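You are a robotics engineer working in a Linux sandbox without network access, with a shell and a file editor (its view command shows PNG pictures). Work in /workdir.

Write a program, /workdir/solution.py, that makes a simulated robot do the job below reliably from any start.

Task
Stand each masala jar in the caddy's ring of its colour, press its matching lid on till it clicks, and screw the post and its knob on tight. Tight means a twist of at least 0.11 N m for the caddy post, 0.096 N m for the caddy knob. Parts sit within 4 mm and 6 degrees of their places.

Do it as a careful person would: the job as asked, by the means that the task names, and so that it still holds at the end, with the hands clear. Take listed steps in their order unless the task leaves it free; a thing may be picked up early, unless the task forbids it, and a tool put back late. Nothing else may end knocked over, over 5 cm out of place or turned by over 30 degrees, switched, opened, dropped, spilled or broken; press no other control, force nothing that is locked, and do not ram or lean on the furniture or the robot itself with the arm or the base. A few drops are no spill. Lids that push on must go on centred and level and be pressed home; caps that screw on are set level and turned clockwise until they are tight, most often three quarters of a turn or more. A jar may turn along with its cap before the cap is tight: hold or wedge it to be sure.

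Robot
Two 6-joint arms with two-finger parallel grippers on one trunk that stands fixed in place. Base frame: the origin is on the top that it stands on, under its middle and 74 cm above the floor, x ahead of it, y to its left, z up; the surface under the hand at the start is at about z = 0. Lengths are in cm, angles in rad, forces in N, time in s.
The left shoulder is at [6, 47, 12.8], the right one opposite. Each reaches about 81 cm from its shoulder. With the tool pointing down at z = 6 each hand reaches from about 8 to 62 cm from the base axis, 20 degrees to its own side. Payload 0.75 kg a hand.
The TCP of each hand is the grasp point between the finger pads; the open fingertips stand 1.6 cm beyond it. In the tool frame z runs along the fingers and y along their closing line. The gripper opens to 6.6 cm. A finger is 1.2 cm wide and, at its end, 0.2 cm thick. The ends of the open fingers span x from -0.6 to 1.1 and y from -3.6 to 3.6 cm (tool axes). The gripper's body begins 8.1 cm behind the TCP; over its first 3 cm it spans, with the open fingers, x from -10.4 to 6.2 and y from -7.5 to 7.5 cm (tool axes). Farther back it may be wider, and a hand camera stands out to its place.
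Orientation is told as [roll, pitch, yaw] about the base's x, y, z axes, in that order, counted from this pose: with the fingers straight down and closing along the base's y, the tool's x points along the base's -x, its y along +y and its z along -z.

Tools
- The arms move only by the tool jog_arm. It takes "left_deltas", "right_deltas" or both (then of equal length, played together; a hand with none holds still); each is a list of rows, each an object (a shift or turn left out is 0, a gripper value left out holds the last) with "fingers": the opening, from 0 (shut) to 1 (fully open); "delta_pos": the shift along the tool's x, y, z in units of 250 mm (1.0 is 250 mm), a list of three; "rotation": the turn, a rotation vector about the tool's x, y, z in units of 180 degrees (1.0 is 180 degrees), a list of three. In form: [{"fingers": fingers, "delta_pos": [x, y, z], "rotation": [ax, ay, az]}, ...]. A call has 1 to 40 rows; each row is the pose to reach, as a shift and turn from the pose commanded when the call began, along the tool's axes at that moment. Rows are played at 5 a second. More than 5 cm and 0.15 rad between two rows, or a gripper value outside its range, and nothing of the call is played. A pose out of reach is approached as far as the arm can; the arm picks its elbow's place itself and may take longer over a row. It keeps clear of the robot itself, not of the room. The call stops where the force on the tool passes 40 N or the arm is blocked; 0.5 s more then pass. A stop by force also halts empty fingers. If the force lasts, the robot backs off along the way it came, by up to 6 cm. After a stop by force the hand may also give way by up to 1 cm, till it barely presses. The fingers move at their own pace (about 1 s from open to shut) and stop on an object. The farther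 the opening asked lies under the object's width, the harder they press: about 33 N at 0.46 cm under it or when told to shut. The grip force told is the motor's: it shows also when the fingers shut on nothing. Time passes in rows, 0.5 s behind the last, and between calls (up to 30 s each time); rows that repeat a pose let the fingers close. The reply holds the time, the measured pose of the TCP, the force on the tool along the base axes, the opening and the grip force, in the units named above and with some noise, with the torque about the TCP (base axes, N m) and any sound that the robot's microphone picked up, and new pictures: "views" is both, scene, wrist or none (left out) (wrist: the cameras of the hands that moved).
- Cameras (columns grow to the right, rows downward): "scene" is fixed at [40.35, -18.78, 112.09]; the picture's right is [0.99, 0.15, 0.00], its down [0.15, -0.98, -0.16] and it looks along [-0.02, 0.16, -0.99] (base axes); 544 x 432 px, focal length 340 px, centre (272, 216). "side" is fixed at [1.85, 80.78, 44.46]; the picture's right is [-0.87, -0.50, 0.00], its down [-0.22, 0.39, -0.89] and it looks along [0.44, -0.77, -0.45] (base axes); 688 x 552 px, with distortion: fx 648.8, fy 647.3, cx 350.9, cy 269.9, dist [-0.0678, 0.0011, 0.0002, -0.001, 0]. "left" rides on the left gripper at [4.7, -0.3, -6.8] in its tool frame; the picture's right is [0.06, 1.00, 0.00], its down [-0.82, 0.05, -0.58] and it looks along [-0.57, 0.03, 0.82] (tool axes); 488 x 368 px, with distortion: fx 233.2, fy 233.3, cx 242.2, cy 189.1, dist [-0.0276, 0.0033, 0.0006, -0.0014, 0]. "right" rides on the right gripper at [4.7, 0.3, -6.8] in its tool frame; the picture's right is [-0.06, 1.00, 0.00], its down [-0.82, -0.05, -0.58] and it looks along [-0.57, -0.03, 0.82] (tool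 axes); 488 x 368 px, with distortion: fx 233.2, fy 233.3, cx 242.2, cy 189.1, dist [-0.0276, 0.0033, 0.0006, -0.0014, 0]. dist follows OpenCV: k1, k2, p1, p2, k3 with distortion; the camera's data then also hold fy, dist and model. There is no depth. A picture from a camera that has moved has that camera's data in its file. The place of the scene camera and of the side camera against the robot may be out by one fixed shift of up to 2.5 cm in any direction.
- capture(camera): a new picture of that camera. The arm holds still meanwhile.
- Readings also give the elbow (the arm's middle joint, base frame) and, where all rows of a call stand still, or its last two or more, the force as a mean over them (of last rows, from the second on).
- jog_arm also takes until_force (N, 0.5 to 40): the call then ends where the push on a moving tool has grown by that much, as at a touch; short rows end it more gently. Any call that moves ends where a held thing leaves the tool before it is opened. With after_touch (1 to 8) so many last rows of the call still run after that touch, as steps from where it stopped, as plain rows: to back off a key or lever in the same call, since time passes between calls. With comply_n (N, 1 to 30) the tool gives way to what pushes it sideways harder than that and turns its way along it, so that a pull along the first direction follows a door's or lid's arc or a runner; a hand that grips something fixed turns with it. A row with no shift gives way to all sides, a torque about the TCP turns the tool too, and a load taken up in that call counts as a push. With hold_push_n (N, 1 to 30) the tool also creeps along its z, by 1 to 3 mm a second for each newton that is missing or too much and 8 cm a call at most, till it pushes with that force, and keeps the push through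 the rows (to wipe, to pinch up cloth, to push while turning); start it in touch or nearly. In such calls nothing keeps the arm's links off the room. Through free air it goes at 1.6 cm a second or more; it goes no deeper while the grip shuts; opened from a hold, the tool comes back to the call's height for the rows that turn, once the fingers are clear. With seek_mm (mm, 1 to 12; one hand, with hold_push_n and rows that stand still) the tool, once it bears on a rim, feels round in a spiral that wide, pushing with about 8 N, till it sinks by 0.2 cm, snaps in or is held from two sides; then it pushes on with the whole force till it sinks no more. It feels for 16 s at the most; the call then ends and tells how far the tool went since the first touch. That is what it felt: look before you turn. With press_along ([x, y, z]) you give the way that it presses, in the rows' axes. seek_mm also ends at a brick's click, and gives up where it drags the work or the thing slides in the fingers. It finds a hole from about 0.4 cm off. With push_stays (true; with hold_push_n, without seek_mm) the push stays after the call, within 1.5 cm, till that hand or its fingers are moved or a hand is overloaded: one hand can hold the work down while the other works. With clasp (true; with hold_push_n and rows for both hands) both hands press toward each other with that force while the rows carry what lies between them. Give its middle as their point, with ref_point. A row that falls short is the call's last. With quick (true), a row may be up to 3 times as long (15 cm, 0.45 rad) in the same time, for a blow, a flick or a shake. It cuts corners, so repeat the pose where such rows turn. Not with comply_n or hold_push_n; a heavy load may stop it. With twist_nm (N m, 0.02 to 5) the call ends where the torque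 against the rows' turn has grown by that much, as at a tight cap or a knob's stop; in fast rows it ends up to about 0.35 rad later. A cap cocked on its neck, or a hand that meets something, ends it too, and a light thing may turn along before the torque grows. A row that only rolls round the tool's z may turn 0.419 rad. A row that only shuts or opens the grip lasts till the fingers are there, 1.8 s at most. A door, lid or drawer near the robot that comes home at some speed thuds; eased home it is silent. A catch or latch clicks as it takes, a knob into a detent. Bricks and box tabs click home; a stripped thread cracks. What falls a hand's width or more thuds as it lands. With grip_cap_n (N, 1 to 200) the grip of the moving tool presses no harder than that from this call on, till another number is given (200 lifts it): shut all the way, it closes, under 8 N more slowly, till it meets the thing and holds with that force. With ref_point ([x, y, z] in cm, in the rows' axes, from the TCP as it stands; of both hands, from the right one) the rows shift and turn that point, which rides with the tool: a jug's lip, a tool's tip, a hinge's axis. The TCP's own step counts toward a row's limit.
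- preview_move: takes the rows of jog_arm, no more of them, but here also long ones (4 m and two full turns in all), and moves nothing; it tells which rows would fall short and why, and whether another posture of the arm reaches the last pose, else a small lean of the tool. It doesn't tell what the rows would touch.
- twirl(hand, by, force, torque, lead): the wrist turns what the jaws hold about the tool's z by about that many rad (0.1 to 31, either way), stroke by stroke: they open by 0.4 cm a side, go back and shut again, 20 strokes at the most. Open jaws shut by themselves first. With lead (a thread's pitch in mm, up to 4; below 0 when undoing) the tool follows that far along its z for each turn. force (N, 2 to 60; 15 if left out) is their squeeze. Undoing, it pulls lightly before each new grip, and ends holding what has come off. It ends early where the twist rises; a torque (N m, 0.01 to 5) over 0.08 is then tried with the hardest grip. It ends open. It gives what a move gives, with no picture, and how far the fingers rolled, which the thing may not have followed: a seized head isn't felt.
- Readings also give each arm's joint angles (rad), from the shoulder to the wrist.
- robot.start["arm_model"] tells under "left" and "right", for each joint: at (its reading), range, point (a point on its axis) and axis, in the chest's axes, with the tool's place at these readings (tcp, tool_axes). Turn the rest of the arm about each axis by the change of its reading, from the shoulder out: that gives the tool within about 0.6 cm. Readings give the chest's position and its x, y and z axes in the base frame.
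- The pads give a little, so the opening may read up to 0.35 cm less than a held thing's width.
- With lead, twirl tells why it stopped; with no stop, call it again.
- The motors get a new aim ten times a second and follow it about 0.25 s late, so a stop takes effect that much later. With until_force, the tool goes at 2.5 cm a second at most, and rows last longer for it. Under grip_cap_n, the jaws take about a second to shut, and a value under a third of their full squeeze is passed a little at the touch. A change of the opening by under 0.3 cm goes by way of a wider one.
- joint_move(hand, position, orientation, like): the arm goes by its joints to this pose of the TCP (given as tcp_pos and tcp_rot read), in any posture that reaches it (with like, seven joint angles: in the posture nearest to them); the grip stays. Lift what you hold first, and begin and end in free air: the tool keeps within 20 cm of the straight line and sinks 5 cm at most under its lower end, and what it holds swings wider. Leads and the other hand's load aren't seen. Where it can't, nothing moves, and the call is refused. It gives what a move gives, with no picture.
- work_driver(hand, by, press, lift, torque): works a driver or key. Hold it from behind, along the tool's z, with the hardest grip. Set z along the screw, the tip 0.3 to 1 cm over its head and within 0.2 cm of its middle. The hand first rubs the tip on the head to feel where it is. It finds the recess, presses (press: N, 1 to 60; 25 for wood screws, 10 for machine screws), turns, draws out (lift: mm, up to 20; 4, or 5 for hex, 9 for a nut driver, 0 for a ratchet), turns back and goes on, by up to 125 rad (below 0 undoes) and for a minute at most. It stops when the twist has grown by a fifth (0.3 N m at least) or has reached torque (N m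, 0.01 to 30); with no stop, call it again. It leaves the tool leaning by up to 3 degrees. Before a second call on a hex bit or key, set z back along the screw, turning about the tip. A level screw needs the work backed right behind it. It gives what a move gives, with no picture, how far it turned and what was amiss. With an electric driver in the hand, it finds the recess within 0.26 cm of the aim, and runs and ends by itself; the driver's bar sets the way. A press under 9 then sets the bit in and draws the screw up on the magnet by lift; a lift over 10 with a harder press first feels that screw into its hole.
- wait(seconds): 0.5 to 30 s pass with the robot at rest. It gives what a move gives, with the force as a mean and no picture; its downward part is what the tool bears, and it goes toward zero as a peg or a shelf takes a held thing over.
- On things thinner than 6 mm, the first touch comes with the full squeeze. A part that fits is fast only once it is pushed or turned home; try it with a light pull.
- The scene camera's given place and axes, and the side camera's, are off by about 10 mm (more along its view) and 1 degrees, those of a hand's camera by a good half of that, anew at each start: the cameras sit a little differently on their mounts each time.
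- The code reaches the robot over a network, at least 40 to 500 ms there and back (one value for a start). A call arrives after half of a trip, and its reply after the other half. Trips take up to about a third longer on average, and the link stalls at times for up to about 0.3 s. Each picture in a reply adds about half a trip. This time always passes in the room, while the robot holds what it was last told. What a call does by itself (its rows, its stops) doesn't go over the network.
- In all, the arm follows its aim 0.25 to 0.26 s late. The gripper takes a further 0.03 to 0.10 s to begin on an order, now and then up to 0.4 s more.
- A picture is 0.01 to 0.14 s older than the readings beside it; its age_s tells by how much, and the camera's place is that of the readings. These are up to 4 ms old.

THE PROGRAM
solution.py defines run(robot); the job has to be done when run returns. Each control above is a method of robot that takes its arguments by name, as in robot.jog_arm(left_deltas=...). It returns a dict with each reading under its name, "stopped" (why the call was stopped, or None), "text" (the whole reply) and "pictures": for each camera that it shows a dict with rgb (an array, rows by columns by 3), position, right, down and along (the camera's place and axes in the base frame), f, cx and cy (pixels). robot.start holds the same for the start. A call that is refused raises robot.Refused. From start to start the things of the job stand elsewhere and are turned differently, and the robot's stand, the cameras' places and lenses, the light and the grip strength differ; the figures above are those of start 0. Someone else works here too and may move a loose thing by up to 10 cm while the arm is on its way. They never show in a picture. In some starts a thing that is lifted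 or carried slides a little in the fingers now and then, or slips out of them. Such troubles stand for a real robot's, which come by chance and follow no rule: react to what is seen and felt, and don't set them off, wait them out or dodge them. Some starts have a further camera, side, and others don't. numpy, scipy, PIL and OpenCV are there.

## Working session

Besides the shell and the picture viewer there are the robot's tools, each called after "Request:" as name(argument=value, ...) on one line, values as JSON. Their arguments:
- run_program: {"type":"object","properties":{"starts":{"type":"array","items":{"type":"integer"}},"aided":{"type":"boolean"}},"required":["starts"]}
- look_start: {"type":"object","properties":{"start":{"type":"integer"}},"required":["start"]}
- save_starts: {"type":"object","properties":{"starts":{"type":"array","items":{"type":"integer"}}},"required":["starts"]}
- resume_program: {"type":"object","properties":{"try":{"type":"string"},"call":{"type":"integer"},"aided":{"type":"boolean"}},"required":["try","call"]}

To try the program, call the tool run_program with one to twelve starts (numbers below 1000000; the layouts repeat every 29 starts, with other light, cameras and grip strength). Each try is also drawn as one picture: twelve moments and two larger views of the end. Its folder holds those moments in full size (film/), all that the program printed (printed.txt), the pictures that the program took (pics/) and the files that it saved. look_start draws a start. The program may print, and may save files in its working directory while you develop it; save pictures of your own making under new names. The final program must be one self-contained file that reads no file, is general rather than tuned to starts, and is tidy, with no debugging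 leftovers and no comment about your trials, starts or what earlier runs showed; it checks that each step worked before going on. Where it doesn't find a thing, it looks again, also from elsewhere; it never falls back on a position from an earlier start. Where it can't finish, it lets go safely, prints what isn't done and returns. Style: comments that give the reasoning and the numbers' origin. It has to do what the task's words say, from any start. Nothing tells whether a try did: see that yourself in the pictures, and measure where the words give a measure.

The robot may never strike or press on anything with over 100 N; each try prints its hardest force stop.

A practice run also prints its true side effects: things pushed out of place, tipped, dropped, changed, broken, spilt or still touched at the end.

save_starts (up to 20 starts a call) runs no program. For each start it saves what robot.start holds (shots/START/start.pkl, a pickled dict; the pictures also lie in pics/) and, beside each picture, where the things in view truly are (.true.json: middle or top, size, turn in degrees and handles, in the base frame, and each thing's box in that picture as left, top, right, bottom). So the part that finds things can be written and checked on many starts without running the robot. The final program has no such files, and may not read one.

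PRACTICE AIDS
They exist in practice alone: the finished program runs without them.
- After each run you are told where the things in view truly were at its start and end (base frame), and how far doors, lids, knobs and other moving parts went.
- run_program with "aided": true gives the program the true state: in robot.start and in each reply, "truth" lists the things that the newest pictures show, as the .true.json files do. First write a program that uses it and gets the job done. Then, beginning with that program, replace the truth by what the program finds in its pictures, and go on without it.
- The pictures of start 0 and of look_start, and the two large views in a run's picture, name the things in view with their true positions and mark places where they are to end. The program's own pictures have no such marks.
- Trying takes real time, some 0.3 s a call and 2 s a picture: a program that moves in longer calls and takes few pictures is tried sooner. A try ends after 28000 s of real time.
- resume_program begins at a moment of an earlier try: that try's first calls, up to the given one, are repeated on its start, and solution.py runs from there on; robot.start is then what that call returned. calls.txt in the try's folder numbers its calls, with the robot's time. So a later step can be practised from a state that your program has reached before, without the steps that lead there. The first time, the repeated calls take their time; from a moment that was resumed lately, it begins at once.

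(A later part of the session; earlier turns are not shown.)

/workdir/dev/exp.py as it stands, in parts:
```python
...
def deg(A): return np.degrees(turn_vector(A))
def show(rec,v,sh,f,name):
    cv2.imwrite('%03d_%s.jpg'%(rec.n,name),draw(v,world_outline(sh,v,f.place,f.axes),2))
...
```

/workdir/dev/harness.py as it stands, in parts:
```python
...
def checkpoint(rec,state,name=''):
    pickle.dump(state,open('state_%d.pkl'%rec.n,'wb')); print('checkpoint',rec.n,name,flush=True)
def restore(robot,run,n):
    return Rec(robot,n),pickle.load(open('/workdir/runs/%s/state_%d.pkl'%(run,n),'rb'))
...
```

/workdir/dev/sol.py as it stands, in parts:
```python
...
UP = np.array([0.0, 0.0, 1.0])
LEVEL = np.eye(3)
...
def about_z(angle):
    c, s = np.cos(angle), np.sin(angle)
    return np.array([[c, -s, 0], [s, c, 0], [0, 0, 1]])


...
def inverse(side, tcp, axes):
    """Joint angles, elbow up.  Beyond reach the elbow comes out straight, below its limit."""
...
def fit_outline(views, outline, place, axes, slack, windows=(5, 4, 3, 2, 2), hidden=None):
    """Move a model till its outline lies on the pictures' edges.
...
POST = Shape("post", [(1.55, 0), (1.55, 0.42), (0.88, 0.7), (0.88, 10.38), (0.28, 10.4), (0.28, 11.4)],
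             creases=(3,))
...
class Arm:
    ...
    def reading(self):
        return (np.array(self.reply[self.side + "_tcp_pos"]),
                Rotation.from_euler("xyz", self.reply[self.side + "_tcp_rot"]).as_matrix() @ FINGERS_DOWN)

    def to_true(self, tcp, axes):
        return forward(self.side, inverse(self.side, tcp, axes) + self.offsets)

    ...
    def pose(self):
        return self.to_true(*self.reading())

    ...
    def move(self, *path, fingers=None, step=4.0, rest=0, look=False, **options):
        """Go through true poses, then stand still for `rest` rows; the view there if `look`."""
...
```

```bash
cd /workdir; cat src/a_head.py src/b_view.py
```

```text
"""Assemble the spice caddy: eight jars, their lids, then the post and its knob.

The arms' readings are off by up to 6 degrees, so each arm first calibrates itself and its camera
on the caddy.  Every part is then measured from close by before it is gripped, again in the
fingers, and once more where it was put.  Lengths are in cm, angles in rad, forces in N.
"""
import cv2
import numpy as np
from scipy.optimize import least_squares, linear_sum_assignment
from scipy.spatial.transform import Rotation

UP = np.array([0.0, 0.0, 1.0])
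LEVEL = np.eye(3)


class Trouble(Exception):
    """A step did not work; the message says what was seen or felt."""


# ---------------------------------------------------------------- geometry and kinematics

def turn(vector):
    """Rotation matrix (or matrices) of a rotation vector."""
    return Rotation.from_rotvec(vector).as_matrix()


def turn_vector(matrix):
    return Rotation.from_matrix(matrix).as_rotvec()


def about_y(angle):
    c, s = np.cos(angle), np.sin(angle)
    return np.array([[c, 0, s], [0, 1, 0], [-s, 0, c]])


def about_z(angle):
    c, s = np.cos(angle), np.sin(angle)
    return np.array([[c, -s, 0], [s, c, 0], [0, 0, 1]])


def heading(angle):
    return np.array([np.cos(angle), np.sin(angle), 0.0])


def bearing(vector):
    return np.arctan2(vector[1], vector[0])


def wrap(angle):
    return (angle + np.pi) % (2 * np.pi) - np.pi


def apart(a, b):
    """Horizontal distance."""
    return np.hypot(a[..., 0] - b[..., 0], a[..., 1] - b[..., 1])


def tilt(axes):
    """Angle between a thing's own z axis and the vertical."""
    return np.arccos(np.clip(axes[2, 2], -1, 1))


FINGERS_DOWN = np.diag([-1.0, 1.0, -1.0])


def tool_axes(yaw, lean=0.0):
    """Fingers down, then leant by `lean` so that they point toward the heading `yaw`."""
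    return about_z(yaw) @ about_y(-lean) @ FINGERS_DOWN


# Links of robot.start["arm_model"]; the upper arm is cranked forward by CRANK.
SHOULDER = {"left": np.array([6.0, 47.0, 12.8]), "right": np.array([6.0, -47.0, 12.8])}
UPPER_ARM, FOREARM, HAND, CRANK = 30.59, 30.0, 19.97, 0.1958
JOINT_LOW = np.array([-3.054, -1.815, 0.035, -3.054, -1.83, -3.054])
JOINT_HIGH = np.array([3.054, 1.222, 3.107, 3.054, 2.199, 3.054])


def forward(side, q):
    """TCP position and tool axes at the joint angles q."""
    axes = about_z(q[0])
    elbow = SHOULDER[side] + axes @ about_y(q[1] + CRANK)[:, 2] * UPPER_ARM
    axes = axes @ about_y(q[1] + q[2])
    wrist = elbow + axes[:, 2] * FOREARM
    axes = axes @ about_z(q[3]) @ about_y(q[4]) @ about_z(q[5])
    return wrist + axes[:, 2] * HAND, axes


def inverse(side, tcp, axes):
    """Joint angles, elbow up.  Beyond reach the elbow comes out straight, below its limit."""
    wrist = tcp - axes[:, 2] * HAND - SHOULDER[side]
    bend = np.arccos(np.clip((wrist @ wrist - UPPER_ARM ** 2 - FOREARM ** 2)
                             / (2 * UPPER_ARM * FOREARM), -1, 1))
    rise = (np.arctan2(np.hypot(wrist[0], wrist[1]), wrist[2])
            - np.arctan2(FOREARM * np.sin(bend), UPPER_ARM + FOREARM * np.cos(bend)))
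    rest = (about_z(bearing(wrist)) @ about_y(rise + bend)).T @ axes
    return np.array([bearing(wrist), rise - CRANK, bend + CRANK, np.arctan2(rest[1, 2], rest[0, 2]),
                     np.arccos(np.clip(rest[2, 2], -1, 1)), np.arctan2(rest[2, 1], -rest[2, 0])])


# ---------------------------------------------------------------- pictures

# Three edges of a finger's silhouette as the hand camera sees them, each from its first to its
# second point: tool x, y beyond half the opening, tool z.  Triangulated from several openings.
FINGER_EDGES = np.array([[[1.31, 1.33, -0.98], [0.82, 0.135, 1.59]],
                         [[0.62, -0.01, 1.62], [-0.10, -0.01, 1.64]],
                         [[-0.35, 0.04, 1.17], [-2.65, 0.68, -5.05]]])


def finger_outline(opening):
    """Points along both fingers' silhouettes, and tangents, in the tool frame."""
    points, tangents = [], []
    for mirror in (-1, 1):
        for (first, last), count in zip(FINGER_EDGES + [0, opening / 2, 0], (14, 6, 20)):
            points.append(np.linspace(first, last, count) * [1, mirror, 1])
            tangents.append(np.tile((last - first) * [1, mirror, 1] * mirror, (count, 1)))
    return np.vstack(points), np.vstack(tangents)


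class View:
    """A picture with the place and axes of its camera."""

    def __init__(self, picture):
        self.rgb = np.ascontiguousarray(picture["rgb"])
        self.eye = np.array(picture["position"], float)
        self.axes = Rotation.from_matrix(np.array(
            [picture["right"], picture["down"], picture["along"]], float).T).as_matrix()
        self.focal = np.array([picture["f"], picture.get("fy", picture["f"])])
        self.middle = np.array([picture["cx"], picture["cy"]]) - 0.5   # pixel centres are whole
        self.lens = np.array(picture.get("dist", np.zeros(5)), float)
        lab = cv2.cvtColor(self.rgb.astype(np.float32) / 255, cv2.COLOR_RGB2Lab)
        self.lab = lab * np.float32([1.0, 1.5, 1.5])   # colour counts more than shading
        self.clear = np.zeros(self.rgb.shape[:2], np.float32)
        self.clear[4:-4, 4:-4] = 1

    def pixels(self, local):
        """Where points given in the camera's own frame show in the picture."""
        depth = np.maximum(local[..., 2], 1e-3)
        x, y = np.clip(local[..., 0] / depth, -3, 3), np.clip(local[..., 1] / depth, -3, 3)
        r2 = np.minimum(x * x + y * y, 4)
        k1, k2, p1, p2, _ = self.lens
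        gain = 1 + r2 * (k1 + r2 * k2)
        return np.stack([x * gain + 2 * p1 * x * y + p2 * (r2 + 2 * x * x),
                         y * gain + 2 * p2 * x * y + p1 * (r2 + 2 * y * y)], -1) * self.focal + self.middle

    def project(self, points):
        return self.pixels((points - self.eye) @ self.axes)

    def normals(self, points, tangents):
        """Pixels of outline points and the outline's unit normals there."""
        at = self.project(points)
        along = self.project(points + 0.01 * tangents) - at
        along /= np.linalg.norm(along, axis=-1, keepdims=True) + 1e-12
        return at, np.stack([along[..., 1], -along[..., 0]], -1)

    def mask_fingers(self, tcp, axes, opening):
        """Leave out the fingers and all that lies outward of them, with a margin of 4 px."""
        for mirror in (-1, 1):
            edges = (FINGER_EDGES + [0, opening / 2, 0]) * [1, mirror, 1]
            corners = self.project(tcp + edges.reshape(-1, 3) @ axes.T)
            far = 600 * np.array([mirror, 0])
            foot = 3 * corners[-1] - 2 * corners[-2]
            tip = [corners[2, 0], corners[1, 1] - 2]
            polygon = np.int32([corners[0] + far, *corners[:2], tip, *corners[2:], foot, foot + far])
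            cv2.fillPoly(self.clear, [polygon], 0)
            cv2.polylines(self.clear, [polygon], True, 0, 7)


def sample(image, at):
    """Bilinear samples of an image at an array of pixels; zero outside it."""
    flat = at.reshape(-1, 2).astype(np.float32)
    padded = np.zeros((len(flat) // 1024 + 1, 1024, 2), np.float32)   # remap takes no long rows
    padded.reshape(-1, 2)[:len(flat)] = flat
    values = cv2.remap(image, padded, None, cv2.INTER_LINEAR)
    return values.reshape((-1,) + image.shape[2:])[:len(flat)].reshape(at.shape[:-1] + image.shape[2:])


def find_edges(view, at, normals, window, least=2.5):
    """The strongest edge near each pixel, sought along its normal: pixels and which were found."""
    steps = np.arange(-window - 1, window + 1.01, 0.5)
    across = at[:, None] + normals[:, None] * steps[:, None]
    profile = sample(view.lab, across)
    slope = np.linalg.norm(profile[:, 2:] - profile[:, :-2], axis=2)
    steps = steps[1:-1]
    peak = (slope[:, 1:-1] >= slope[:, :-2]) & (slope[:, 1:-1] > slope[:, 2:])
    peak &= sample(view.clear, across[:, 2:-2]) > 0.5
    merit = peak * np.sqrt(slope[:, 1:-1]) * np.exp(-0.5 * (steps[1:-1] / (0.8 * window)) ** 2)
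    rows, best = np.arange(len(at)), merit.argmax(1) + 1
    before, top, after = slope[rows, best - 1], slope[rows, best], slope[rows, best + 1]
    shift = steps[best] + 0.25 * (before - after) / np.minimum(before - 2 * top + after, -1e-6)
    found = (merit.max(1) > 0) & (top > least)
    return at + normals * np.where(found, shift, 0)[:, None], found


def climb(score, spread, rounds=7, tries=500):
    """Maximise score(rows of parameters) by random search that narrows on the best so far."""
    generator = np.random.default_rng(0)
    best, spread = np.zeros(len(spread)), np.array(spread, float)
    for _ in range(rounds):
        rows = best + generator.normal(size=(tries, len(spread))) * spread
        rows[0] = best
        scores = score(rows)
        best, spread = rows[scores.argmax()], spread * 0.6
    return best, scores.max()


class Fit:
    """A model's pose as found in pictures, with the edge pixels that bear it out."""

    def __init__(self, place, axes):
        self.place, self.axes = np.array(place, float), axes
        self.matches = []    # per view: model points, their edge pixels, normals
        self.support = 0.0   # share of the visible outline that lies on an edge
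        self.count = 0
        self.spread = np.full(6, np.inf)


def fit_outline(views, outline, place, axes, slack, windows=(5, 4, 3, 2, 2), hidden=None):
    """Move a model till its outline lies on the pictures' edges.

    outline(eye) gives points and tangents in the model's frame.  slack holds the standard
    deviations of the first guess: three shifts and three turns, along the base axes.
    """
    slack = np.maximum(np.array(slack, float), 1e-5)
    change = np.zeros(6)
    fit = Fit(place, axes)
    for window in windows:
        fit.matches, visible = [], 0
        for view in views:
            points, tangents = outline(fit.axes.T @ (view.eye - fit.place))
            world = fit.place + points @ fit.axes.T
            at, normals = view.normals(world, tangents @ fit.axes.T)
            shown = sample(view.clear, at) > 0.5
            if hidden is not None:
                shown &= ~hidden(view.eye, world)
            edge, found = find_edges(view, at, normals, window)
            found &= shown
            visible += shown.sum()
            fit.matches.append((points[found], edge[found], normals[found]))

        def misses(x):
            moved = turn(x[3:]) @ axes
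            return np.concatenate([((view.project(place + x[:3] + points @ moved.T) - edge) * normals).sum(1)
                                   for view, (points, edge, normals) in zip(views, fit.matches)])

        miss = misses(change)
        slopes = np.array([(misses(change + step) - miss) / 1e-4 for step in np.eye(6) * 1e-4]).T
        step, scale = np.zeros(6), max(0.5, window / 4)
        for _ in range(6):   # reweighted least squares, so that false edges count little
            weight = 1 / (scale ** 2 + (miss + slopes @ step) ** 2)
            stiffness = slopes.T @ (slopes * weight[:, None]) + np.diag(slack ** -2)
            step = -np.linalg.solve(stiffness, slopes.T @ (weight * miss) + change / slack ** 2)
        change += step
        fit.place, fit.axes = place + change[:3], turn(change[3:]) @ axes
    close = np.abs(misses(change)) < 0.8
    ends = np.cumsum([len(points) for points, _, _ in fit.matches])
    fit.matches = [tuple(part[keep] for part in match)
                   for match, keep in zip(fit.matches, np.split(close, ends[:-1]))]
    fit.count, fit.support = close.sum(), close.sum() / max(visible, 1)
    fit.spread = np.sqrt(np.diag(np.linalg.inv(stiffness)))
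    return fit
```

```bash
cd /workdir; cat src/c_shape.py src/d_arm.py
```

```text
# ---------------------------------------------------------------- the parts' shapes

class Shape:
    """A round part, given by its profile: (radius, height) from the foot up."""

    def __init__(self, name, profile, creases=()):
        self.name, self.creases = name, creases
        self.r, self.z = np.array(profile, float).T
        self.radius, self.height = self.r.max(), self.z.max()
        # Outward normal of the underside, of each band between two circles, and of the top.
        normals = np.vstack([[0, -1], np.c_[np.diff(self.z), -np.diff(self.r)], [0, 1]])
        self.normals = normals / np.linalg.norm(normals, axis=1, keepdims=True)

    def blocks(self, eye, points, margin=0.0):
        """Which points the part hides from the eye; all in the part's own frame."""
        rays = eye - points
        rays /= np.linalg.norm(rays, axis=1, keepdims=True)
        span = self.radius + self.height / 2
        middle = np.maximum((([0, 0, self.height / 2] - points) * rays).sum(1), span + 0.2)
        walk = points[:, None] + rays[:, None] * (middle[:, None] + np.linspace(-span, span, 60))[..., None]
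        radius = np.interp(walk[..., 2], self.z, self.r + margin, left=0, right=0)
        return (np.hypot(walk[..., 0], walk[..., 1]) < radius).any(1)

    def outline(self, eye, spacing=0.3):
        """Points and tangents of the silhouette and the visible creases, seen from the eye."""
        distance, toward = max(np.hypot(eye[0], eye[1]), 1e-6), bearing(eye)
        points, tangents = [], []
        for i, (r, z) in enumerate(zip(self.r, self.z)):
            angle = np.linspace(0, 2 * np.pi, int(2 * np.pi * r / spacing) + 6, endpoint=False)
            below, above = (n_r * (distance * np.cos(angle - toward) - r) + n_z * (eye[2] - z) > 0
                            for n_r, n_z in self.normals[i:i + 2])
            (r0, z0), (r1, z1) = self.normals[i:i + 2]
            if r0 * z1 > z0 * r1:   # only a convex corner can be seen in silhouette
                angle = angle[below | above if i in self.creases else below != above]
                points.append(np.c_[r * np.cos(angle), r * np.sin(angle), np.full(len(angle), z)])
                tangents.append(np.c_[-np.sin(angle), np.cos(angle), np.zeros(len(angle))])
            grazing = (r - z1 / r1 * (eye[2] - z)) / distance if i + 1 < len(self.r) and r1 > 0.01 else 2
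            if abs(grazing) < 1:
                for angle in toward + np.array([-1, 1]) * np.arccos(grazing):
                    first, last = (self.r[k] * heading(angle) + self.z[k] * UP for k in (i, i + 1))
                    count = int(np.linalg.norm(last - first) / spacing) + 1
                    points.append(first + (np.arange(count)[:, None] + 0.5) / count * (last - first))
                    tangents.append(np.tile(last - first, (count, 1)))
        points, tangents = np.vstack(points), np.vstack(tangents)
        seen = ~self.blocks(eye, points, -0.04)
        return points[seen], tangents[seen]


# Profiles fitted to close pictures from several sides.
JAR = Shape("jar", [(2.53, 0), (2.87, 6.2), (2.8, 6.4)])
LID = Shape("lid", [(3.2, 0), (3.2, 0.52), (2.7, 0.98), (0.72, 1.4), (0.75, 2.0), (0.62, 2.4),
                    (0.33, 2.87), (0.1, 3.0)])
POST = Shape("post", [(1.55, 0), (1.55, 0.42), (0.88, 0.7), (0.88, 10.38), (0.28, 10.4), (0.28, 11.4)],
             creases=(3,))
KNOB = Shape("knob", [(1.22, 0), (1.22, 1.3), (1.84, 1.45), (1.85, 2.65), (1.55, 3.0)])

# The caddy: eight rings round its middle, counter-clockwise in this order, with their OpenCV hues.
HUES = {"blue": 112, "red": 0, "white": None, "pink": 168,
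        "green": 60, "orange": 13, "purple": 135, "yellow": 26}
COLOURS = list(HUES)
RING_CIRCLE, RING_RADIUS, RING_TOP = 9.09, 3.26, 2.8
RINGS = RING_CIRCLE * np.array([heading(i * np.pi / 4) for i in range(8)])


def circles(centres, radius, count):
    """Points and tangents of level circles."""
    spokes = np.array([heading(a) for a in np.linspace(0, 2 * np.pi, count, endpoint=False)])
    return ((centres[:, None] + radius * spokes).reshape(-1, 3),
            np.tile(np.cross(UP, spokes), (len(centres), 1)))


RING_OUTLINE = circles(RINGS + RING_TOP * UP, RING_RADIUS, 48)


def colour_maps(view):
    """For each colour, how well every pixel matches it, from 0 to 1."""
    hue, saturation, value = cv2.split(cv2.cvtColor(view.rgb, cv2.COLOR_RGB2HSV).astype(np.float32))
    maps = {}
    for colour, own in HUES.items():
        if own is None:
            match = np.clip((50 - saturation) / 20, 0, 1) * np.clip((value - 80) / 30, 0, 1)
        else:
            match = np.exp(-0.5 * (((hue - own + 90) % 180 - 90) / 5) ** 2) * (value > 30)
            match *= np.clip((saturation - (60 if colour in ("pink", "green", "purple") else 130)) / 40, 0, 1)
        maps[colour] = (match * view.clear).astype(np.float32)
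    return maps


def ring_score(view, maps, places, axes):
    """How well the rings' colours show where each of many poses of the caddy would put them."""
    total = 0
    for colour, ring in zip(COLOURS, RINGS):
        points = circles((ring + RING_TOP * UP)[None], 2.7, 10)[0]
        world = places[:, None] + points @ np.swapaxes(axes, -1, -2)
        total = total + sample(maps[colour], view.project(world)).mean(1) * (0.3 if colour == "white" else 1)
    return total


def search_caddy(view, near, within):
    """The caddy's place and axes by its ring colours alone, and the score (up to 7.3)."""
    maps = colour_maps(view)
    grid = np.mgrid[-within:within + 0.1:1.5, -within:within + 0.1:1.5, 0:1].reshape(3, -1).T + near
    best = (-1, None, None)
    for yaw in np.radians(np.arange(0, 360, 9)):
        scores = ring_score(view, maps, grid, about_z(yaw))
        if scores.max() > best[0]:
            best = (scores.max(), grid[scores.argmax()], about_z(yaw))
    return best


def match_rings(view, place, axes):
    """The empty caddy's pose, free in all six ways, in the picture of an uncalibrated camera."""
    maps = {colour: cv2.GaussianBlur(m, (0, 0), 2) for colour, m in colour_maps(view).items()}
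    x, _ = climb(lambda x: ring_score(view, maps, place + x[:, :3], turn(x[:, 3:]) @ axes),
                 [2, 2, 1, 0.05, 0.05, 0.1])
    return fit_outline([view], lambda eye: RING_OUTLINE, place + x[:3], turn(x[3:]) @ axes,
                       [2, 2, 2, 0.1, 0.1, 0.1], (10, 8, 8, 6, 6, 4, 4, 3, 2, 2))


# ---------------------------------------------------------------- one arm and its camera

OPEN = 6.6   # the gripper's full opening


class Arm:
    """An arm, driven in true poses: its readings corrected by the calibrated joint offsets."""

    def __init__(self, robot, side):
        self.robot, self.side, self.shoulder = robot, side, SHOULDER[side]
        self.offsets = np.zeros(6)
        self.reply = robot.start
        self.aim = tcp, axes = self.reading()   # the pose last commanded, in the readings' terms
        first = View(robot.start["pictures"][side])
        self.given_mount = self.mount = (axes.T @ (first.eye - tcp), axes.T @ first.axes)
        self.caddy = None   # place and axes of the caddy as this arm measures them

    def reading(self):
        return (np.array(self.reply[self.side + "_tcp_pos"]),
                Rotation.from_euler("xyz", self.reply[self.side + "_tcp_rot"]).as_matrix() @ FINGERS_DOWN)

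    def to_true(self, tcp, axes):
        return forward(self.side, inverse(self.side, tcp, axes) + self.offsets)

    def to_read(self, tcp, axes):
        return forward(self.side, inverse(self.side, tcp, axes) - self.offsets)

    @property
    def pose(self):
        return self.to_true(*self.reading())

    @property
    def opening(self):
        return self.reply[self.side + "_width"]

    def mount_view(self, view):
        """Give a view of this arm's camera the place that the calibration says it had."""
        view.tcp, view.tool = forward(self.side, view.joints + self.offsets)
        view.eye, view.axes = view.tcp + view.tool @ self.mount[0], view.tool @ self.mount[1]

    def view(self):
        """The hand camera's picture in the last reply."""
        view = View(self.reply["pictures"][self.side])
        view.picture, view.joints = self.reply["pictures"][self.side], inverse(self.side, *self.reading())
        self.mount_view(view)
        view.mask_fingers(view.tcp, view.tool, self.opening)
        return view

    def match_fingers(self, views):
        """Edges of the open fingers in the mean of some views, where the room blurs away."""
        view = View({**views[0].picture, "rgb": np.mean([v.rgb for v in views], 0).astype(np.uint8)})
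        view.eye, view.axes = self.given_mount
        points, tangents = finger_outline(self.opening)
        inward = view.normals(points, tangents)[1]
        light = cv2.GaussianBlur(np.minimum(view.lab[..., 0], 30), (0, 0), 1.5)

        def darker_inside(shifts):
            at = view.project(points + shifts[:, None])
            return (sample(light, at - 3 * inward) - sample(light, at + 3 * inward)).mean(1)

        shift, _ = climb(darker_inside, [0.6, 0.6, 0.6], tries=1500)
        return view, fit_outline([view], lambda eye: (points, tangents), shift, LEVEL,
                                 [1, 1, 1, 0.02, 0.02, 0.02])

    def adjust(self, views, matches, fingers=None):
        """Fit the joint offsets, the camera's mount and the caddy's pose to all edges at once."""
        place, axes = self.caddy
        # What to expect: offsets mostly in the wrist, the mount within 0.6 cm and 0.6 degrees.
        slack = np.r_[np.radians([0.5, 1, 1, 3, 3, 3]), [0.5] * 3, [0.01] * 3, 3, 3, 0.1, 0.2]

        def misses(x):
            self.offsets = x[:6]
            self.mount = (self.given_mount[0] + x[6:9], turn(x[9:12]) @ self.given_mount[1])
            self.caddy = (place * [1, 1, 0] + x[12:15], about_z(x[15]) @ axes)
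            parts = []
            for view, (points, edge, normals) in zip(views, matches):
                self.mount_view(view)
                parts.append(((view.project(self.caddy[0] + points @ self.caddy[1].T) - edge) * normals).sum(1))
            if fingers:
                view, (points, edge, normals) = fingers[0], fingers[1].matches[0]
                view.eye, view.axes = self.mount
                parts.append(3 * ((view.project(points) - edge) * normals).sum(1))
            return np.concatenate(parts + [2 * x / slack])

        best = least_squares(misses, np.zeros(16), x_scale=slack).x
        return np.sqrt(np.mean(misses(best)[:-16] ** 2))

    def rows(self, path, fingers=None, step=4.0):
        """jog_arm's rows along a path of poses given in the readings' terms."""
        start, start_axes = last, last_axes = self.aim
        rows = []
        for tcp, axes in path:
            swing = turn_vector(last_axes.T @ axes)
            count = int(max(np.linalg.norm(tcp - last) / step, np.linalg.norm(swing) / 0.14)) + 1
            for share in np.arange(1, count + 1) / count:
                rows.append({"delta_pos": (start_axes.T @ (last + share * (tcp - last) - start) / 25).tolist(),
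                             "rotation": (turn_vector(start_axes.T @ last_axes @ turn(share * swing)) / np.pi).tolist()})
                if fingers is not None:
                    rows[-1]["fingers"] = float(np.clip(fingers / OPEN, 0, 1))
            last, last_axes = tcp, axes
        return rows

    def move(self, *path, fingers=None, step=4.0, rest=0, look=False, **options):
        """Go through true poses, then stand still for `rest` rows; the view there if `look`."""
        path = [self.to_read(*pose) for pose in path] or [self.aim]
        rows = self.rows(path, fingers, step)
        if look:
            rest, options["views"] = max(rest, 2), "wrist"
        self.reply = self.robot.jog_arm(**{self.side + "_deltas": rows + rows[-1:] * rest}, **options)
        self.aim = self.reading() if self.reply["stopped"] else path[-1]
        return self.view() if look else None

    def shift(self, by, swing=np.zeros(3), **options):
        """Move the commanded pose by a shift and a turn, both in the base axes."""
        tcp, axes = self.to_true(*self.aim)
        return self.move((tcp + by, turn(swing) @ axes), **options)

    def settle(self, tcp, axes, within=(0.1, 0.1, 0.3), tries=4, point=np.zeros(3)):
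        """The soft joints rest some millimetres off: aim beyond the pose by what is missing.

        What counts is where `point` of the tool frame gets to; its miss is returned.
        """
        for attempt in range(tries + 1):
            now, now_axes = self.pose
            miss, swing = tcp + axes @ point - now - now_axes @ point, turn_vector(axes @ now_axes.T)
            crooked = np.linalg.norm(swing) > 0.02
            if attempt == tries or (np.abs(miss) <= within).all() and not crooked:
                return miss
            self.shift(0.85 * np.clip(tcp - now if crooked else miss, -2, 2), swing * crooked)

    def park(self):
        self.move((self.shoulder * [1, 1, 0] + [27, 0, 23], tool_axes(0)))

    def calibrate(self, place, axes):
        """Look at the empty caddy with the wrist turned and leant several ways, and adjust."""
        self.caddy = (place, axes)
        yaw, distance = bearing(place - self.shoulder), apart(place, self.shoulder)
        views, matches = [], []
        # Distance short of the caddy, shift to the left, height, turn and lean of the tool.
        for back, aside, height, twist, lean in [(10, 0, 17, 0, 0), (9, -4, 16, 1, 0), (9, 4, 16, -1, 0),
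                                                 (16, 0, 15, 0, 0.5), (20, 0, 27, 0, 0.2)]:
            tcp = (self.shoulder * [1, 1, 0] + np.clip(distance - back, 36, 51) * heading(yaw)
                   + aside * heading(yaw + np.pi / 2) + height * UP)
            view = self.move((tcp, tool_axes(yaw + twist, lean)), look=True)
            fit = match_rings(view, *self.caddy)
            if fit.support > 0.6 and fit.count > 120:
                views.append(view)
                matches.append(fit.matches[0])
                self.adjust(views, matches)
        if len(views) < 4:
            raise Trouble(f"the {self.side} camera did not find the caddy's rings")
        fingers = self.match_fingers(views)
        error = self.adjust(views, matches, fingers)
        if fingers[1].support < 0.7 or error > 0.8:
            raise Trouble(f"the {self.side} arm's calibration does not fit its pictures")
        return error
```

```bash
cd /workdir; cat dev/harness.py dev/exp.py dev/dv.py dev/build.sh dev/mont.py
```

```text
import sys,os,pickle,time,copy
sys.path.insert(0,'/workdir/dev')
import numpy as np, sol
np.set_printoptions(precision=2,suppress=True,linewidth=200)
class Rec:
    """robot proxy: counts and logs the calls"""
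    def __init__(s,robot,n=0):
        s._r=robot; s.start=robot.start; s.Refused=robot.Refused; s.n=n; s.tag=''; s.f=open('log.pkl','wb'); s.tx=open('replies.txt','w'); s.dump('start',{},robot.start); s.truth=robot.start.get('truth')
    def dump(s,name,kw,r):
        e=dict(r); e.update(call=name,kw=kw,tag=s.tag,n=s.n); pickle.dump(e,s.f); s.f.flush()
        k={a:(len(b) if a.endswith('deltas') else b) for a,b in kw.items()}
        h='left' if 'left_deltas' in kw or kw.get('hand')=='left' else 'right'
        extra=[l for l in r['text'].split('\n') if not l.startswith(('left_','right_','chest','t:','left joints','right joints'))] if name!='start' else []
        s.tx.write('%d t=%s %s %s %s | %s %s F%s T%s w%s g%s | %s\n'%(s.n,r.get('t'),s.tag,name,k,r.get(h+'_tcp_pos'),r.get(h+'_tcp_rot'),r.get(h+'_force'),r.get(h+'_ft_torque'),r.get(h+'_width'),r.get(h+'_grip_force'),' / '.join(extra))); s.tx.flush()
    def __getattr__(s,name):
        if name.startswith('__'): raise AttributeError(name)
        f=getattr(s._r,name)
        def call(**kw):
            s.n+=1; r=f(**kw); s.dump(name,kw,r); s.truth=r.get('truth') or s.truth; return r
        return call
    def __reduce__(s): return (str,('robot',))
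def checkpoint(rec,state,name=''):
    pickle.dump(state,open('state_%d.pkl'%rec.n,'wb')); print('checkpoint',rec.n,name,flush=True)
def restore(robot,run,n):
    return Rec(robot,n),pickle.load(open('/workdir/runs/%s/state_%d.pkl'%(run,n),'rb'))
def load(run):
    f=open('/workdir/runs/%s/log.pkl'%run,'rb'); out=[]
    while True:
        try: out.append(pickle.load(f))
        except Exception: return out
from harness import *
from sol import *
from dv import draw,world_outline,crop
def deg(A): return np.degrees(turn_vector(A))
def show(rec,v,sh,f,name):
    cv2.imwrite('%03d_%s.jpg'%(rec.n,name),draw(v,world_outline(sh,v,f.place,f.axes),2))
def truth(rec,name,p):
    c=[t for t in rec.truth if t['name'].endswith(name)]
    if not c: return None
    t=min(c,key=lambda t:apart(np.array(t['centre']),p)); return t['centre'],t['tilt'],t['foot_top_z'],t['yaw']
def high(a,z=20):
    p,A=a.pose
    for dz in np.arange(max(z-p[2],0),-1,-.5):
        if inverse(a.side,p+dz*UP,A)[2]>.45: break
    return (p+dz*UP,A)
def pick(rec,a,sh,p,yaw,lean,G,h,width,cap=200):
    A=tool_axes(yaw,lean); p=np.array(p,float); rec.tag='pick'
    tcp=lambda p: p+h*UP-A@G
    hover=tcp(p)+(sh.height-h+3)*UP
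    v=a.move(high(a),(hover*[1,1,0]+max(17,hover[2])*UP,A),(hover,A),look=True,fingers=OPEN)
    f=fit_outline([v],sh.outline,p,LEVEL,[1,1,.3,0,0,0],(20,16,12,10,8,6,5,4,3,2,2)); show(rec,v,sh,f,'pick'); p=f.place; print('found',p,'sup %.2f'%f.support,f.spread[:3])
    a.move((tcp(p)+(sh.height-h+1)*UP,A),fingers=width); print(' above',a.settle(tcp(p)+(sh.height-h+1)*UP,A,(.12,.12,.6)))
    a.move((a.to_true(*a.aim)[0]-(sh.height-h+1)*UP,A),step=1); print(' down',tcp(p)-a.pose[0],a.settle(tcp(p),A,(.12,.12,.2)))
    a.move(fingers=0,grip_cap_n=cap); t,B=a.pose; print(' closed',tcp(p)-t,a.opening,a.reply[a.side+'_grip_force'])
    rel=B.T@(p-t),B.T
    v=a.move((t+3*UP,A),step=1.5,look=True); return inhand(rec,a,sh,v,rel)
def inhand(rec,a,sh,v,rel):
    f=fit_outline([v],sh.outline,v.tcp+v.tool@rel[0],v.tool@rel[1],[.3,.3,.3,.1,.1,0],(12,10,8,6,5,4,3,2,2)); show(rec,v,sh,f,'held')
    new=v.tool.T@(f.place-v.tcp),v.tool.T@f.axes
    print(' held shift',new[0]-rel[0],'tilt',deg(f.axes)[:2],'sup %.2f'%f.support,f.spread,'w',a.opening,truth(rec,sh.name,f.place),f.place)
    return new
def tool_for(rel,p,A):
    # tool pose near axes A that stands the part upright at p
    up=A@rel[1][:,2]; A=turn(np.cross(up,UP))@A
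    return p-A@rel[0],A
import sys,os,pickle,time
sys.path.insert(0,'/workdir/dev')
from sol import *
from mont import mont
np.set_printoptions(precision=3,suppress=True,linewidth=200)
def draw(view,P,S=3,col=(0,255,255),im=None,r=1.):
    if im is None: im=cv2.resize(view.rgb[...,::-1].copy(),None,fx=S,fy=S,interpolation=cv2.INTER_CUBIC)
    if P is not None:
      for u in (view.project(P)+.5)*S-.5:
        if np.abs(u).max()<1e4: cv2.circle(im,(int(round(u[0]*16)),int(round(u[1]*16))),int(16*r),col,-1,cv2.LINE_AA,4)
    return im
def world_outline(shape,view,place,axes=LEVEL):
    return place+shape.outline(axes.T@(view.eye-place))[0]@axes.T
def crop(im,view,place,S,half):
    u=(view.project(place)*S).astype(int); im=cv2.copyMakeBorder(im,half,half,half,half,0)
    u=np.clip(u,0,[im.shape[1]-2*half,im.shape[0]-2*half])
    return im[u[1]:u[1]+2*half,u[0]:u[0]+2*half]
class Fake:
    def __init__(s,start): s.start=start
def view_of(arm,e):
    arm.reply=e; return arm.view()
def calibrated(log,h):
    arm=Arm(Fake(log[0]),h); t=[t for t in log[0]['truth'] if 'caddy' in t['name']][0]; arm.caddy=(np.array(t['centre'])*[1,1,0],LEVEL)
    V=[view_of(arm,e) for e in log if e['tag']=='cal' and not e['stopped'] and h in e['pictures']]
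    F=[match_rings(v,*arm.caddy) for v in V]; k=[i for i,f in enumerate(F) if f.support>.6]
    rms=arm.adjust([V[i] for i in k],[F[i].matches[0] for i in k],arm.match_fingers(V))
    print(h,len(k),'rms %.2f'%rms,np.degrees(arm.offsets),arm.mount[0],arm.caddy[0],np.degrees(bearing(arm.caddy[1][:,0])))
    return arm
#!/bin/bash
cat /workdir/src/[a-z]_*.py > /workdir/dev/sol.py
import sys,cv2,numpy as np
def mont(ims,cols,out,S=1):
    ims=[cv2.resize(i,None,fx=S,fy=S,interpolation=cv2.INTER_CUBIC if S>1 else cv2.INTER_AREA) if S!=1 else i for i in ims]
    H=max(i.shape[0] for i in ims); W=max(i.shape[1] for i in ims); rows=-(-len(ims)//cols)
    M=np.zeros((rows*H,cols*W,3),np.uint8)
    for k,i in enumerate(ims): M[k//cols*H:k//cols*H+i.shape[0],k%cols*W:k%cols*W+i.shape[1]]=i
    cv2.imwrite(out,M)
if __name__=='__main__':
    out,cols,S=sys.argv[1],int(sys.argv[2]),float(sys.argv[3]); ims=[]
    for f in sys.argv[4:]:
        i=cv2.imread(f); cv2.putText(i,f.split('/')[-1][:-4],(3,14),0,.45,(0,255,255),1); ims.append(i)
    mont(ims,cols,out,S)
```

View /workdir/start0/pics/000_scene.png

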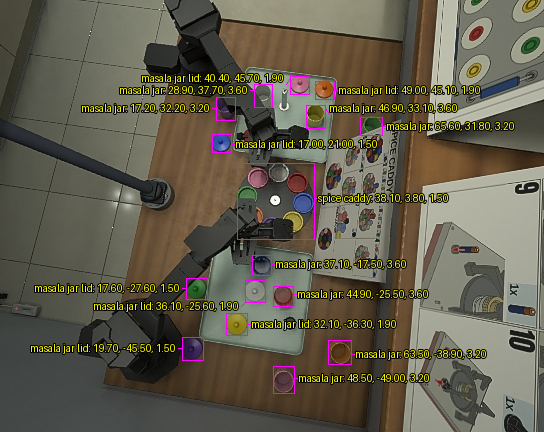

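```bash
cd /workdir; cat runs/012_start0/printed.txt | cut -c1-200; ls runs/012_start0 runs/012_start0/film; cat runs/012_start0/calls.txt | tail -5
```

```text
post [0.011 0.086 2.149] [ 0.352 -0.075 -0.   ] 0.7388059701492538
post [ 0.021 -0.074  2.181] [-0.528 -0.204  0.   ] 0.7777777777777778
back tcp [-0.136  0.005 12.456] q6 -2.41 aim -2.40 F [1.5, -2.1, 0.57] T [0.08, 0.1, -0.02] w 2.85  
[ 0.046 -0.033 -0.101]
shut tcp [-0.016 -0.117 12.572] q6 -2.41 aim -2.40 F [-2.06, 2.35, 2.24] T [0.09, 0.05, 0.01] w 1.66  
roll tcp [-0.086 -0.128 12.572] q6 -2.02 aim -2.00 F [-4.4, 5.1, 0.8] T [0.0, 0.13, 0.0] w 1.66  
roll tcp [-0.135 -0.087 12.563] q6 -1.62 aim -1.60 F [-6.3, 9.1, -0.7] T [-0.17, -0.12, 0.03] w 1.66  
roll tcp [-0.166 -0.017 12.533] q6 -1.21 aim -1.20 F [-2.9, 3.0, 1.3] T [-0.12, -0.05, 0.01] w 1.66  
roll tcp [-0.167  0.033 12.526] q6 -0.82 aim -0.80 F [-0.4, -0.5, 9.1] T [0.16, 0.15, 0.05] w 1.66  
roll tcp [-0.158  0.093 12.536] q6 -0.42 aim -0.40 F [-7.5, 9.6, 1.0] T [0.04, 0.07, 0.07] w 1.66  
roll tcp [-0.118  0.133 12.527] q6 -0.02 aim 0.00 F [-2.9, 2.9, 5.2] T [0.09, 0.25, 0.01] w 1.66  
roll tcp [-0.069  0.163 12.519] q6 0.38 aim 0.40 F [-6.2, 8.3, 0.3] T [0.0, 0.04, 0.04] w 1.66  
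roll tcp [ 0.02   0.203 12.519] q6 0.79 aim 0.80 F [-2.5, 4.0, 2.4] T [0.16, 0.16, 0.01] w 1.67  
roll tcp [ 0.059  0.163 12.507] q6 1.19 aim 1.20 F [-2.8, 4.1, 2.7] T [0.2, 0.2, 0.04] w 1.67  
roll tcp [ 0.099  0.134 12.493] q6 1.59 aim 1.60 F [-2.8, 6.1, 0.7] T [-0.02, 0.11, 0.03] w 1.68  
roll tcp [ 0.13   0.083 12.515] q6 1.98 aim 2.00 F [-4.4, 4.9, 0.1] T [0.07, 0.1, 0.0] w 1.68  
roll tcp [ 0.142 -0.008 12.507] q6 2.39 aim 2.40 F [0.6, -0.2, 0.4] T [0.22, 0.18, 0.01] w 1.68  
post [-0.011  0.037  2.137] [ 0.212  0.167 -0.   ] 0.7407407407407407
post [0.019 0.05  2.222] [ 0.492 -0.245 -0.   ] 0.7867647058823529
back tcp [ 0.043 -0.068 12.575] q6 -2.41 aim -2.40 F [-0.5, 0.56, 0.52] T [0.03, 0.1, -0.04] w 2.8  
[-0.043  0.068  0.   ]
shut tcp [-0.026 -0.068 12.567] q6 -2.41 aim -2.40 F [-2.05, 2.97, 0.16] T [-0.09, -0.01, 0.03] w 1.67  
roll tcp [-0.046 -0.068 12.556] q6 -2.02 aim -2.00 F [-1.4, 1.9, 6.0] T [0.07, -0.1, 0.01] w 1.67  
roll tcp [-0.077 -0.028 12.536] q6 -1.62 aim -1.60 F [-0.9, 0.8, 5.0] T [0.08, 0.02, 0.02] w 1.67  
roll tcp [-0.096  0.003 12.527] q6 -1.22 aim -1.20 F [0.5, -0.7, 5.3] T [0.04, -0.07, 0.02] w 1.67  
roll tcp [-0.097  0.033 12.527] q6 -0.81 aim -0.80 F [-4.3, 4.7, 0.9] T [0.11, 0.05, 0.01] w 1.67  
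roll tcp [-0.077  0.063 12.528] q6 -0.42 aim -0.40 F [0.2, -0.7, 5.7] T [0.08, 0.09, 0.03] w 1.67  
roll tcp [-0.049  0.103 12.508] q6 -0.02 aim 0.00 F [2.8, -3.5, 7.8] T [0.2, 0.22, 0.01] w 1.67  
roll tcp [-0.019  0.133 12.5  ] q6 0.39 aim 0.40 F [-6.5, 9.5, 1.0] T [-0.11, -0.24, 0.03] w 1.67  
roll tcp [-0.008  0.112 12.492] q6 0.78 aim 0.80 F [-5.2, 7.2, -0.2] T [0.05, 0.16, 0.04] w 1.66  
roll tcp [ 0.032  0.092 12.492] q6 1.18 aim 1.20 F [1.6, -0.4, 3.8] T [0.26, 0.26, 0.0] w 1.66  
roll tcp [ 0.072  0.092 12.491] q6 1.58 aim 1.60 F [-1.6, 1.0, 1.0] T [0.12, 0.04, 0.03] w 1.66  
roll tcp [ 0.082  0.072 12.481] q6 1.98 aim 2.00 F [-1.6, 1.2, 0.1] T [0.29, 0.12, 0.03] w 1.66  
roll tcp [ 0.102  0.002 12.458] q6 2.38 aim 2.40 F [4.1, -4.3, 8.0] T [0.36, 0.11, 0.01] w 1.66  
post [0.019 0.049 2.092] [ 0.113 -0.049 -0.   ] 0.7555555555555555
post [0.052 0.078 2.147] [ 0.596 -0.308 -0.   ] 0.7647058823529411
back tcp [ 0.023 -0.038 12.427] q6 -2.41 aim -2.40 F [1.93, -2.61, 0.25] T [-0.04, -0.08, -0.01] w 2.78  
[-0.023  0.038  0.   ]
shut tcp [-0.027  0.052 12.53 ] q6 -2.41 aim -2.40 F [-2.95, 3.71, -0.52] T [-0.15, -0.08, 0.0] w 1.66  
roll tcp [-0.008  0.042 12.52 ] q6 -2.02 aim -2.00 F [0.6, -1.8, -0.1] T [0.13, 0.11, 0.01] w 1.66  
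roll tcp [-0.008  0.042 12.509] q6 -1.62 aim -1.60 F [-4.6, 5.7, 0.6] T [-0.06, -0.1, 0.01] w 1.66  
roll tcp [ 0.003  0.032 12.509] q6 -1.22 aim -1.20 F [-4.6, 5.4, 0.1] T [0.0, -0.08, 0.02] w 1.66  
roll tcp [ 0.003  0.022 12.5  ] q6 -0.82 aim -0.80 F [-1.2, 3.3, -0.2] T [0.14, 0.11, 0.02] w 1.66  
roll tcp [-0.007  0.022 12.5  ] q6 -0.42 aim -0.40 F [-2.9, 4.7, 0.5] T [0.08, -0.08, 0.04] w 1.66  
roll tcp [ 0.003  0.002 12.49 ] q6 -0.02 aim 0.00 F [-0.8, 0.7, 0.0] T [0.11, -0.02, 0.03] w 1.66  
roll tcp [-0.006  0.002 12.49 ] q6 0.38 aim 0.40 F [-2.1, 3.2, -0.7] T [0.04, -0.08, 0.02] w 1.66  
roll tcp [-0.027  0.002 12.478] q6 0.78 aim 0.80 F [-3.6, 3.3, 0.5] T [-0.09, -0.11, 0.01] w 1.66  
roll tcp [-0.017  0.012 12.501] q6 1.18 aim 1.20 F [-1.9, 2.7, -0.3] T [0.04, 0.01, 0.01] w 1.66  
roll tcp [-0.027  0.022 12.501] q6 1.58 aim 1.60 F [-1.8, 0.6, -0.4] T [0.02, 0.06, 0.05] w 1.66  
roll tcp [-0.036  0.032 12.492] q6 1.98 aim 2.00 F [-4.3, 5.2, 0.6] T [0.02, 0.09, 0.04] w 1.66  
roll tcp [-0.035  0.032 12.484] q6 2.38 aim 2.40 F [-2.1, 3.4, 0.1] T [0.1, 0.16, 0.03] w 1.66  
checkpoint 156 
post [0.017 0.062 2.024] [ 0.208  0.095 -0.   ] 0.7185185185185186
runs/012_start0:
105_post.jpg
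107_post.jpg
124_post.jpg
126_post.jpg
141_post.jpg
143_post.jpg
158_post.jpg
calls.txt
film
film.png
log.pkl
pics
printed.txt
replies.txt
solution.py
state_156.pkl

runs/012_start0/film:
00_211s.png
01_225s.png
02_225s.png
03_238s.png
04_257s.png
05_257s.png
06_272s.png
07_272s.png
08_288s.png
09_303s.png
10_303s.png
11_309s.png
154 303.1 s jog_arm
155 304.5 s jog_arm
156 305.9 s jog_arm
157 307.1 s jog_arm
158 308.5 s jog_arm
```

```bash
cd /workdir; cat > solution.py <<'EOF'
import sys; sys.path.insert(0,'/workdir/dev')
from exp import *
def run(robot):
    rec,(arms,rel,c)=restore(robot,'012_start0',156); L,R=arms['left'],arms['right']; L.robot=R.robot=rec; a=L
    def say(t): print(t,'tcp',a.pose[0]-c,'q6 %.2f'%inverse('left',*a.reading())[5],'aim %.2f'%inverse('left',*a.aim)[5],'F',a.reply.get('left_mean force',a.reply['left_force']),'T',a.reply['left_ft_torque'],'w',a.opening,a.reply['stopped'] or '',[l for l in a.reply['text'].split('\n') if 'heard' in l] or '')
    def roll(by,dz=0,**k):
        t,A=a.to_true(*a.aim); n=int(abs(by)/.139)+1
        return a.move(*[(t+dz*UP*i/n,A@about_z(by*i/n)) for i in range(1,n+1)],**k)
    def see(v):
        f=fit_outline([v],POST.outline,c+1.9*UP,LEVEL,[.1,.1,.3,.03,.03,0]); show(rec,v,POST,f,'post'); print('post',f.place-c,deg(f.axes),f.support)
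    a.move(fingers=2.8); see(roll(-2.4,look=True)); say('back')
    for k in range(3):
        t0=a.reply['t']
        a.reply=rec.twirl(hand='left',by=12.6,force=15,torque=.15,lead=1.0); a.aim=a.reading()
        say('twirl'); print(a.reply['t']-t0,[l for l in a.reply['text'].split('\n') if not l.startswith(('left_','right_','chest'))])
        see(a.move(look=True))
        checkpoint(rec,(arms,rel,c))
        if a.reply.get('fingers rolled',0)<1: pass
EOF
```

```text
(no output)
```

Request:
resume_program(try="012_start0", call=156, aided=true)

```text
start 0: the program ran to its end; ended at 380 s after 8 calls; force stops 0; side effects: sc post is still touched; picture: runs/013_start0/film.png
truly, at the start (base frame, cm): spice caddy middle [38.1, 3.8, 1.5], turned -89.0 degrees; masala jar middle [37.1, -17.5, 3.6], turned -90.0 degrees; masala jar middle [46.9, 33.1, 3.6], turned -50.0 degrees; masala jar middle [17.2, 32.2, 3.2], turned -63.0 degrees; masala jar middle [63.5, -38.9, 3.2], turned 54.0 degrees; masala jar middle [65.6, 31.8, 3.2], turned -177.0 degrees; masala jar middle [48.5, -49.0, 3.2], turned 138.0 degrees; masala jar middle [28.9, 37.7, 3.6], turned -28.0 degrees; masala jar middle [44.9, -25.5, 3.6], turned 73.0 degrees; masala jar lid middle [17.0, 21.0, 1.5], turned 1.0 degrees; masala jar lid middle [32.1, -36.3, 1.9], turned 77.0 degrees; masala jar lid middle [19.7, -45.5, 1.5], turned 85.0 degrees; masala jar lid middle [49.0, 45.1, 1.9], turned 18.0 degrees; masala jar lid middle [17.6, -27.6, 1.5], turned -98.0 degrees; masala jar lid middle [40.4, 45.7, 1.9], turned 92.0 degrees; masala jar lid middle [36.1, -25.6, 1.9], turned -10.0 degrees
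truly, at the end (base frame, cm): spice caddy middle [37.4, 4.5, 1.5], turned -90.0 degrees; masala jar middle [37.1, -17.5, 3.6], turned -90.0 degrees; masala jar middle [43.8, -1.8, 4.4], turned -84.0 degrees; masala jar middle [17.2, 32.2, 3.2], turned -63.0 degrees; masala jar middle [63.5, -38.9, 3.2], turned 54.0 degrees; masala jar middle [65.6, 31.8, 3.2], turned -177.0 degrees; masala jar middle [48.5, -49.0, 3.2], turned 138.0 degrees; masala jar middle [28.9, 37.7, 3.6], turned -28.0 degrees; masala jar middle [44.9, -25.5, 3.6], turned 73.0 degrees; masala jar lid middle [17.0, 21.0, 1.5], turned 1.0 degrees; masala jar lid middle [43.8, -1.8, 8.6], turned 104.0 degrees; masala jar lid middle [19.7, -45.5, 1.5], turned 85.0 degrees; masala jar lid middle [49.0, 45.1, 1.9], turned 18.0 degrees; masala jar lid middle [17.6, -27.6, 1.5], turned -98.0 degrees; masala jar lid middle [40.4, 45.7, 1.9], turned 92.0 degrees; masala jar lid middle [36.1, -25.6, 1.9], turned -10.0 degrees
post [-0.     0.051  2.073] [-0.06  -0.235 -0.   ] 0.753731343283582
back tcp [ 0.054 -0.018 12.373] q6 -0.01 aim 0.00 F [2.56, -3.14, 0.89] T [0.06, 0.1, -0.01] w 2.85  
twirl tcp [ 0.084  0.051 12.477] q6 1.46 aim 1.46 F [-0.44, 0.8, -0.41] T [-0.13, -0.07, 0.0] w 2.81 the twist at the wrist rose to the torque asked for 
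26.899999999999977 ['t: 337.9', 'fingers rolled: 3.456', 'strokes: 4', 'stopped: the twist at the wrist rose to the torque asked for']
post [0.024 0.068 1.942] [ 0.142  0.035 -0.   ] 0.7851851851851852
checkpoint 160 
twirl tcp [ 0.662 -0.09  12.524] q6 2.64 aim 2.64 F [2.51, -2.86, 1.68] T [0.09, 0.01, 0.03] w 0.0 the grip shut on nothing 
34.89999999999998 ['t: 374.2', 'fingers rolled: 1.065', 'strokes: 2', 'stopped: the grip shut on nothing']
post [-0.093  0.104  2.079] [ 1.332  3.799 -0.   ] 0.5352112676056338
checkpoint 162 
twirl tcp [ 0.652 -0.08  12.486] q6 2.64 aim 2.64 F [1.9, -2.33, 1.94] T [0.11, 0.08, 0.01] w 0.0 the jaws are shut, and hold nothing 
2.3999999999999773 ['t: 378.0', 'fingers rolled: 0.0', 'strokes: 0', 'stopped: the jaws are shut, and hold nothing']
post [0.006 0.142 1.892] [ 1.552  2.754 -0.   ] 0.5492957746478874
checkpoint 164
```

```bash
cd /workdir; ls runs/013_start0; cat runs/013_start0/replies.txt | cut -c1-330; python3 dev/mont.py tmp/m.jpg 2 0.7 runs/013_start0/*_post.jpg
```

```text
158_post.jpg
160_post.jpg
162_post.jpg
164_post.jpg
calls.txt
film
film.png
log.pkl
pics
printed.txt
replies.txt
solution.py
state_160.pkl
state_162.pkl
state_164.pkl
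156 t=305.1  start {} | [32.9, -45.44, 22.18] [0.034, 0.059, -0.101] F[-0.7, 0.3, 0.3] T[-0.01, 0.02, -0.01] w6.58 g0.0 | 
157 t=306.2  jog_arm {'left_deltas': 1} | [37.75, 3.37, 12.3] [0.046, 0.0, 2.97] F[-3.1, 4.1, -2.2] T[-0.04, 0.05, 0.01] w2.85 g0.1 | 
158 t=311.0  jog_arm {'left_deltas': 20, 'views': 'wrist'} | [37.77, 3.32, 12.33] [-0.033, -0.033, -0.918] F[1.9, -3.9, 0.8] T[0.06, 0.1, -0.01] w2.85 g0.2 | 
159 t=337.9  twirl {'hand': 'left', 'by': 12.6, 'force': 15, 'torque': 0.15, 'lead': 1.0} | [37.8, 3.39, 12.43] [0.026, -0.033, -2.388] F[-0.4, 0.7, 0.2] T[-0.13, -0.07, 0.0] w2.81 g0.0 | fingers rolled: 3.456 / strokes: 4 / stopped: the twist at the wrist rose to the torque asked for
160 t=339.3  jog_arm {'left_deltas': 3, 'views': 'wrist'} | [37.8, 3.4, 12.42] [0.026, -0.033, -2.388] F[-0.1, 1.5, -0.2] T[-0.1, -0.08, 0.01] w2.81 g0.0 | 
161 t=374.2  twirl {'hand': 'left', 'by': 12.6, 'force': 15, 'torque': 0.15, 'lead': 1.0} | [38.38, 3.25, 12.48] [0.04, 0.029, 2.719] F[2.3, -1.9, 2.1] T[0.09, 0.01, 0.03] w0.0 g18.5 | fingers rolled: 1.065 / strokes: 2 / stopped: the grip shut on nothing
162 t=375.6  jog_arm {'left_deltas': 3, 'views': 'wrist'} | [38.37, 3.25, 12.46] [0.038, 0.029, 2.719] F[2.3, -2.0, 2.1] T[0.05, -0.01, 0.02] w0.0 g18.0 | 
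163 t=378.0  twirl {'hand': 'left', 'by': 12.6, 'force': 15, 'torque': 0.15, 'lead': 1.0} | [38.37, 3.26, 12.44] [0.038, 0.029, 2.719] F[2.7, -2.1, 2.8] T[0.11, 0.08, 0.01] w0.0 g18.5 | fingers rolled: 0.0 / strokes: 0 / stopped: the jaws are shut, and hold nothing
164 t=379.4  jog_arm {'left_deltas': 3, 'views': 'wrist'} | [38.37, 3.26, 12.44] [0.038, 0.029, 2.719] F[2.4, -2.8, 2.9] T[0.11, 0.09, 0.0] w0.0 g18.1 | 
```

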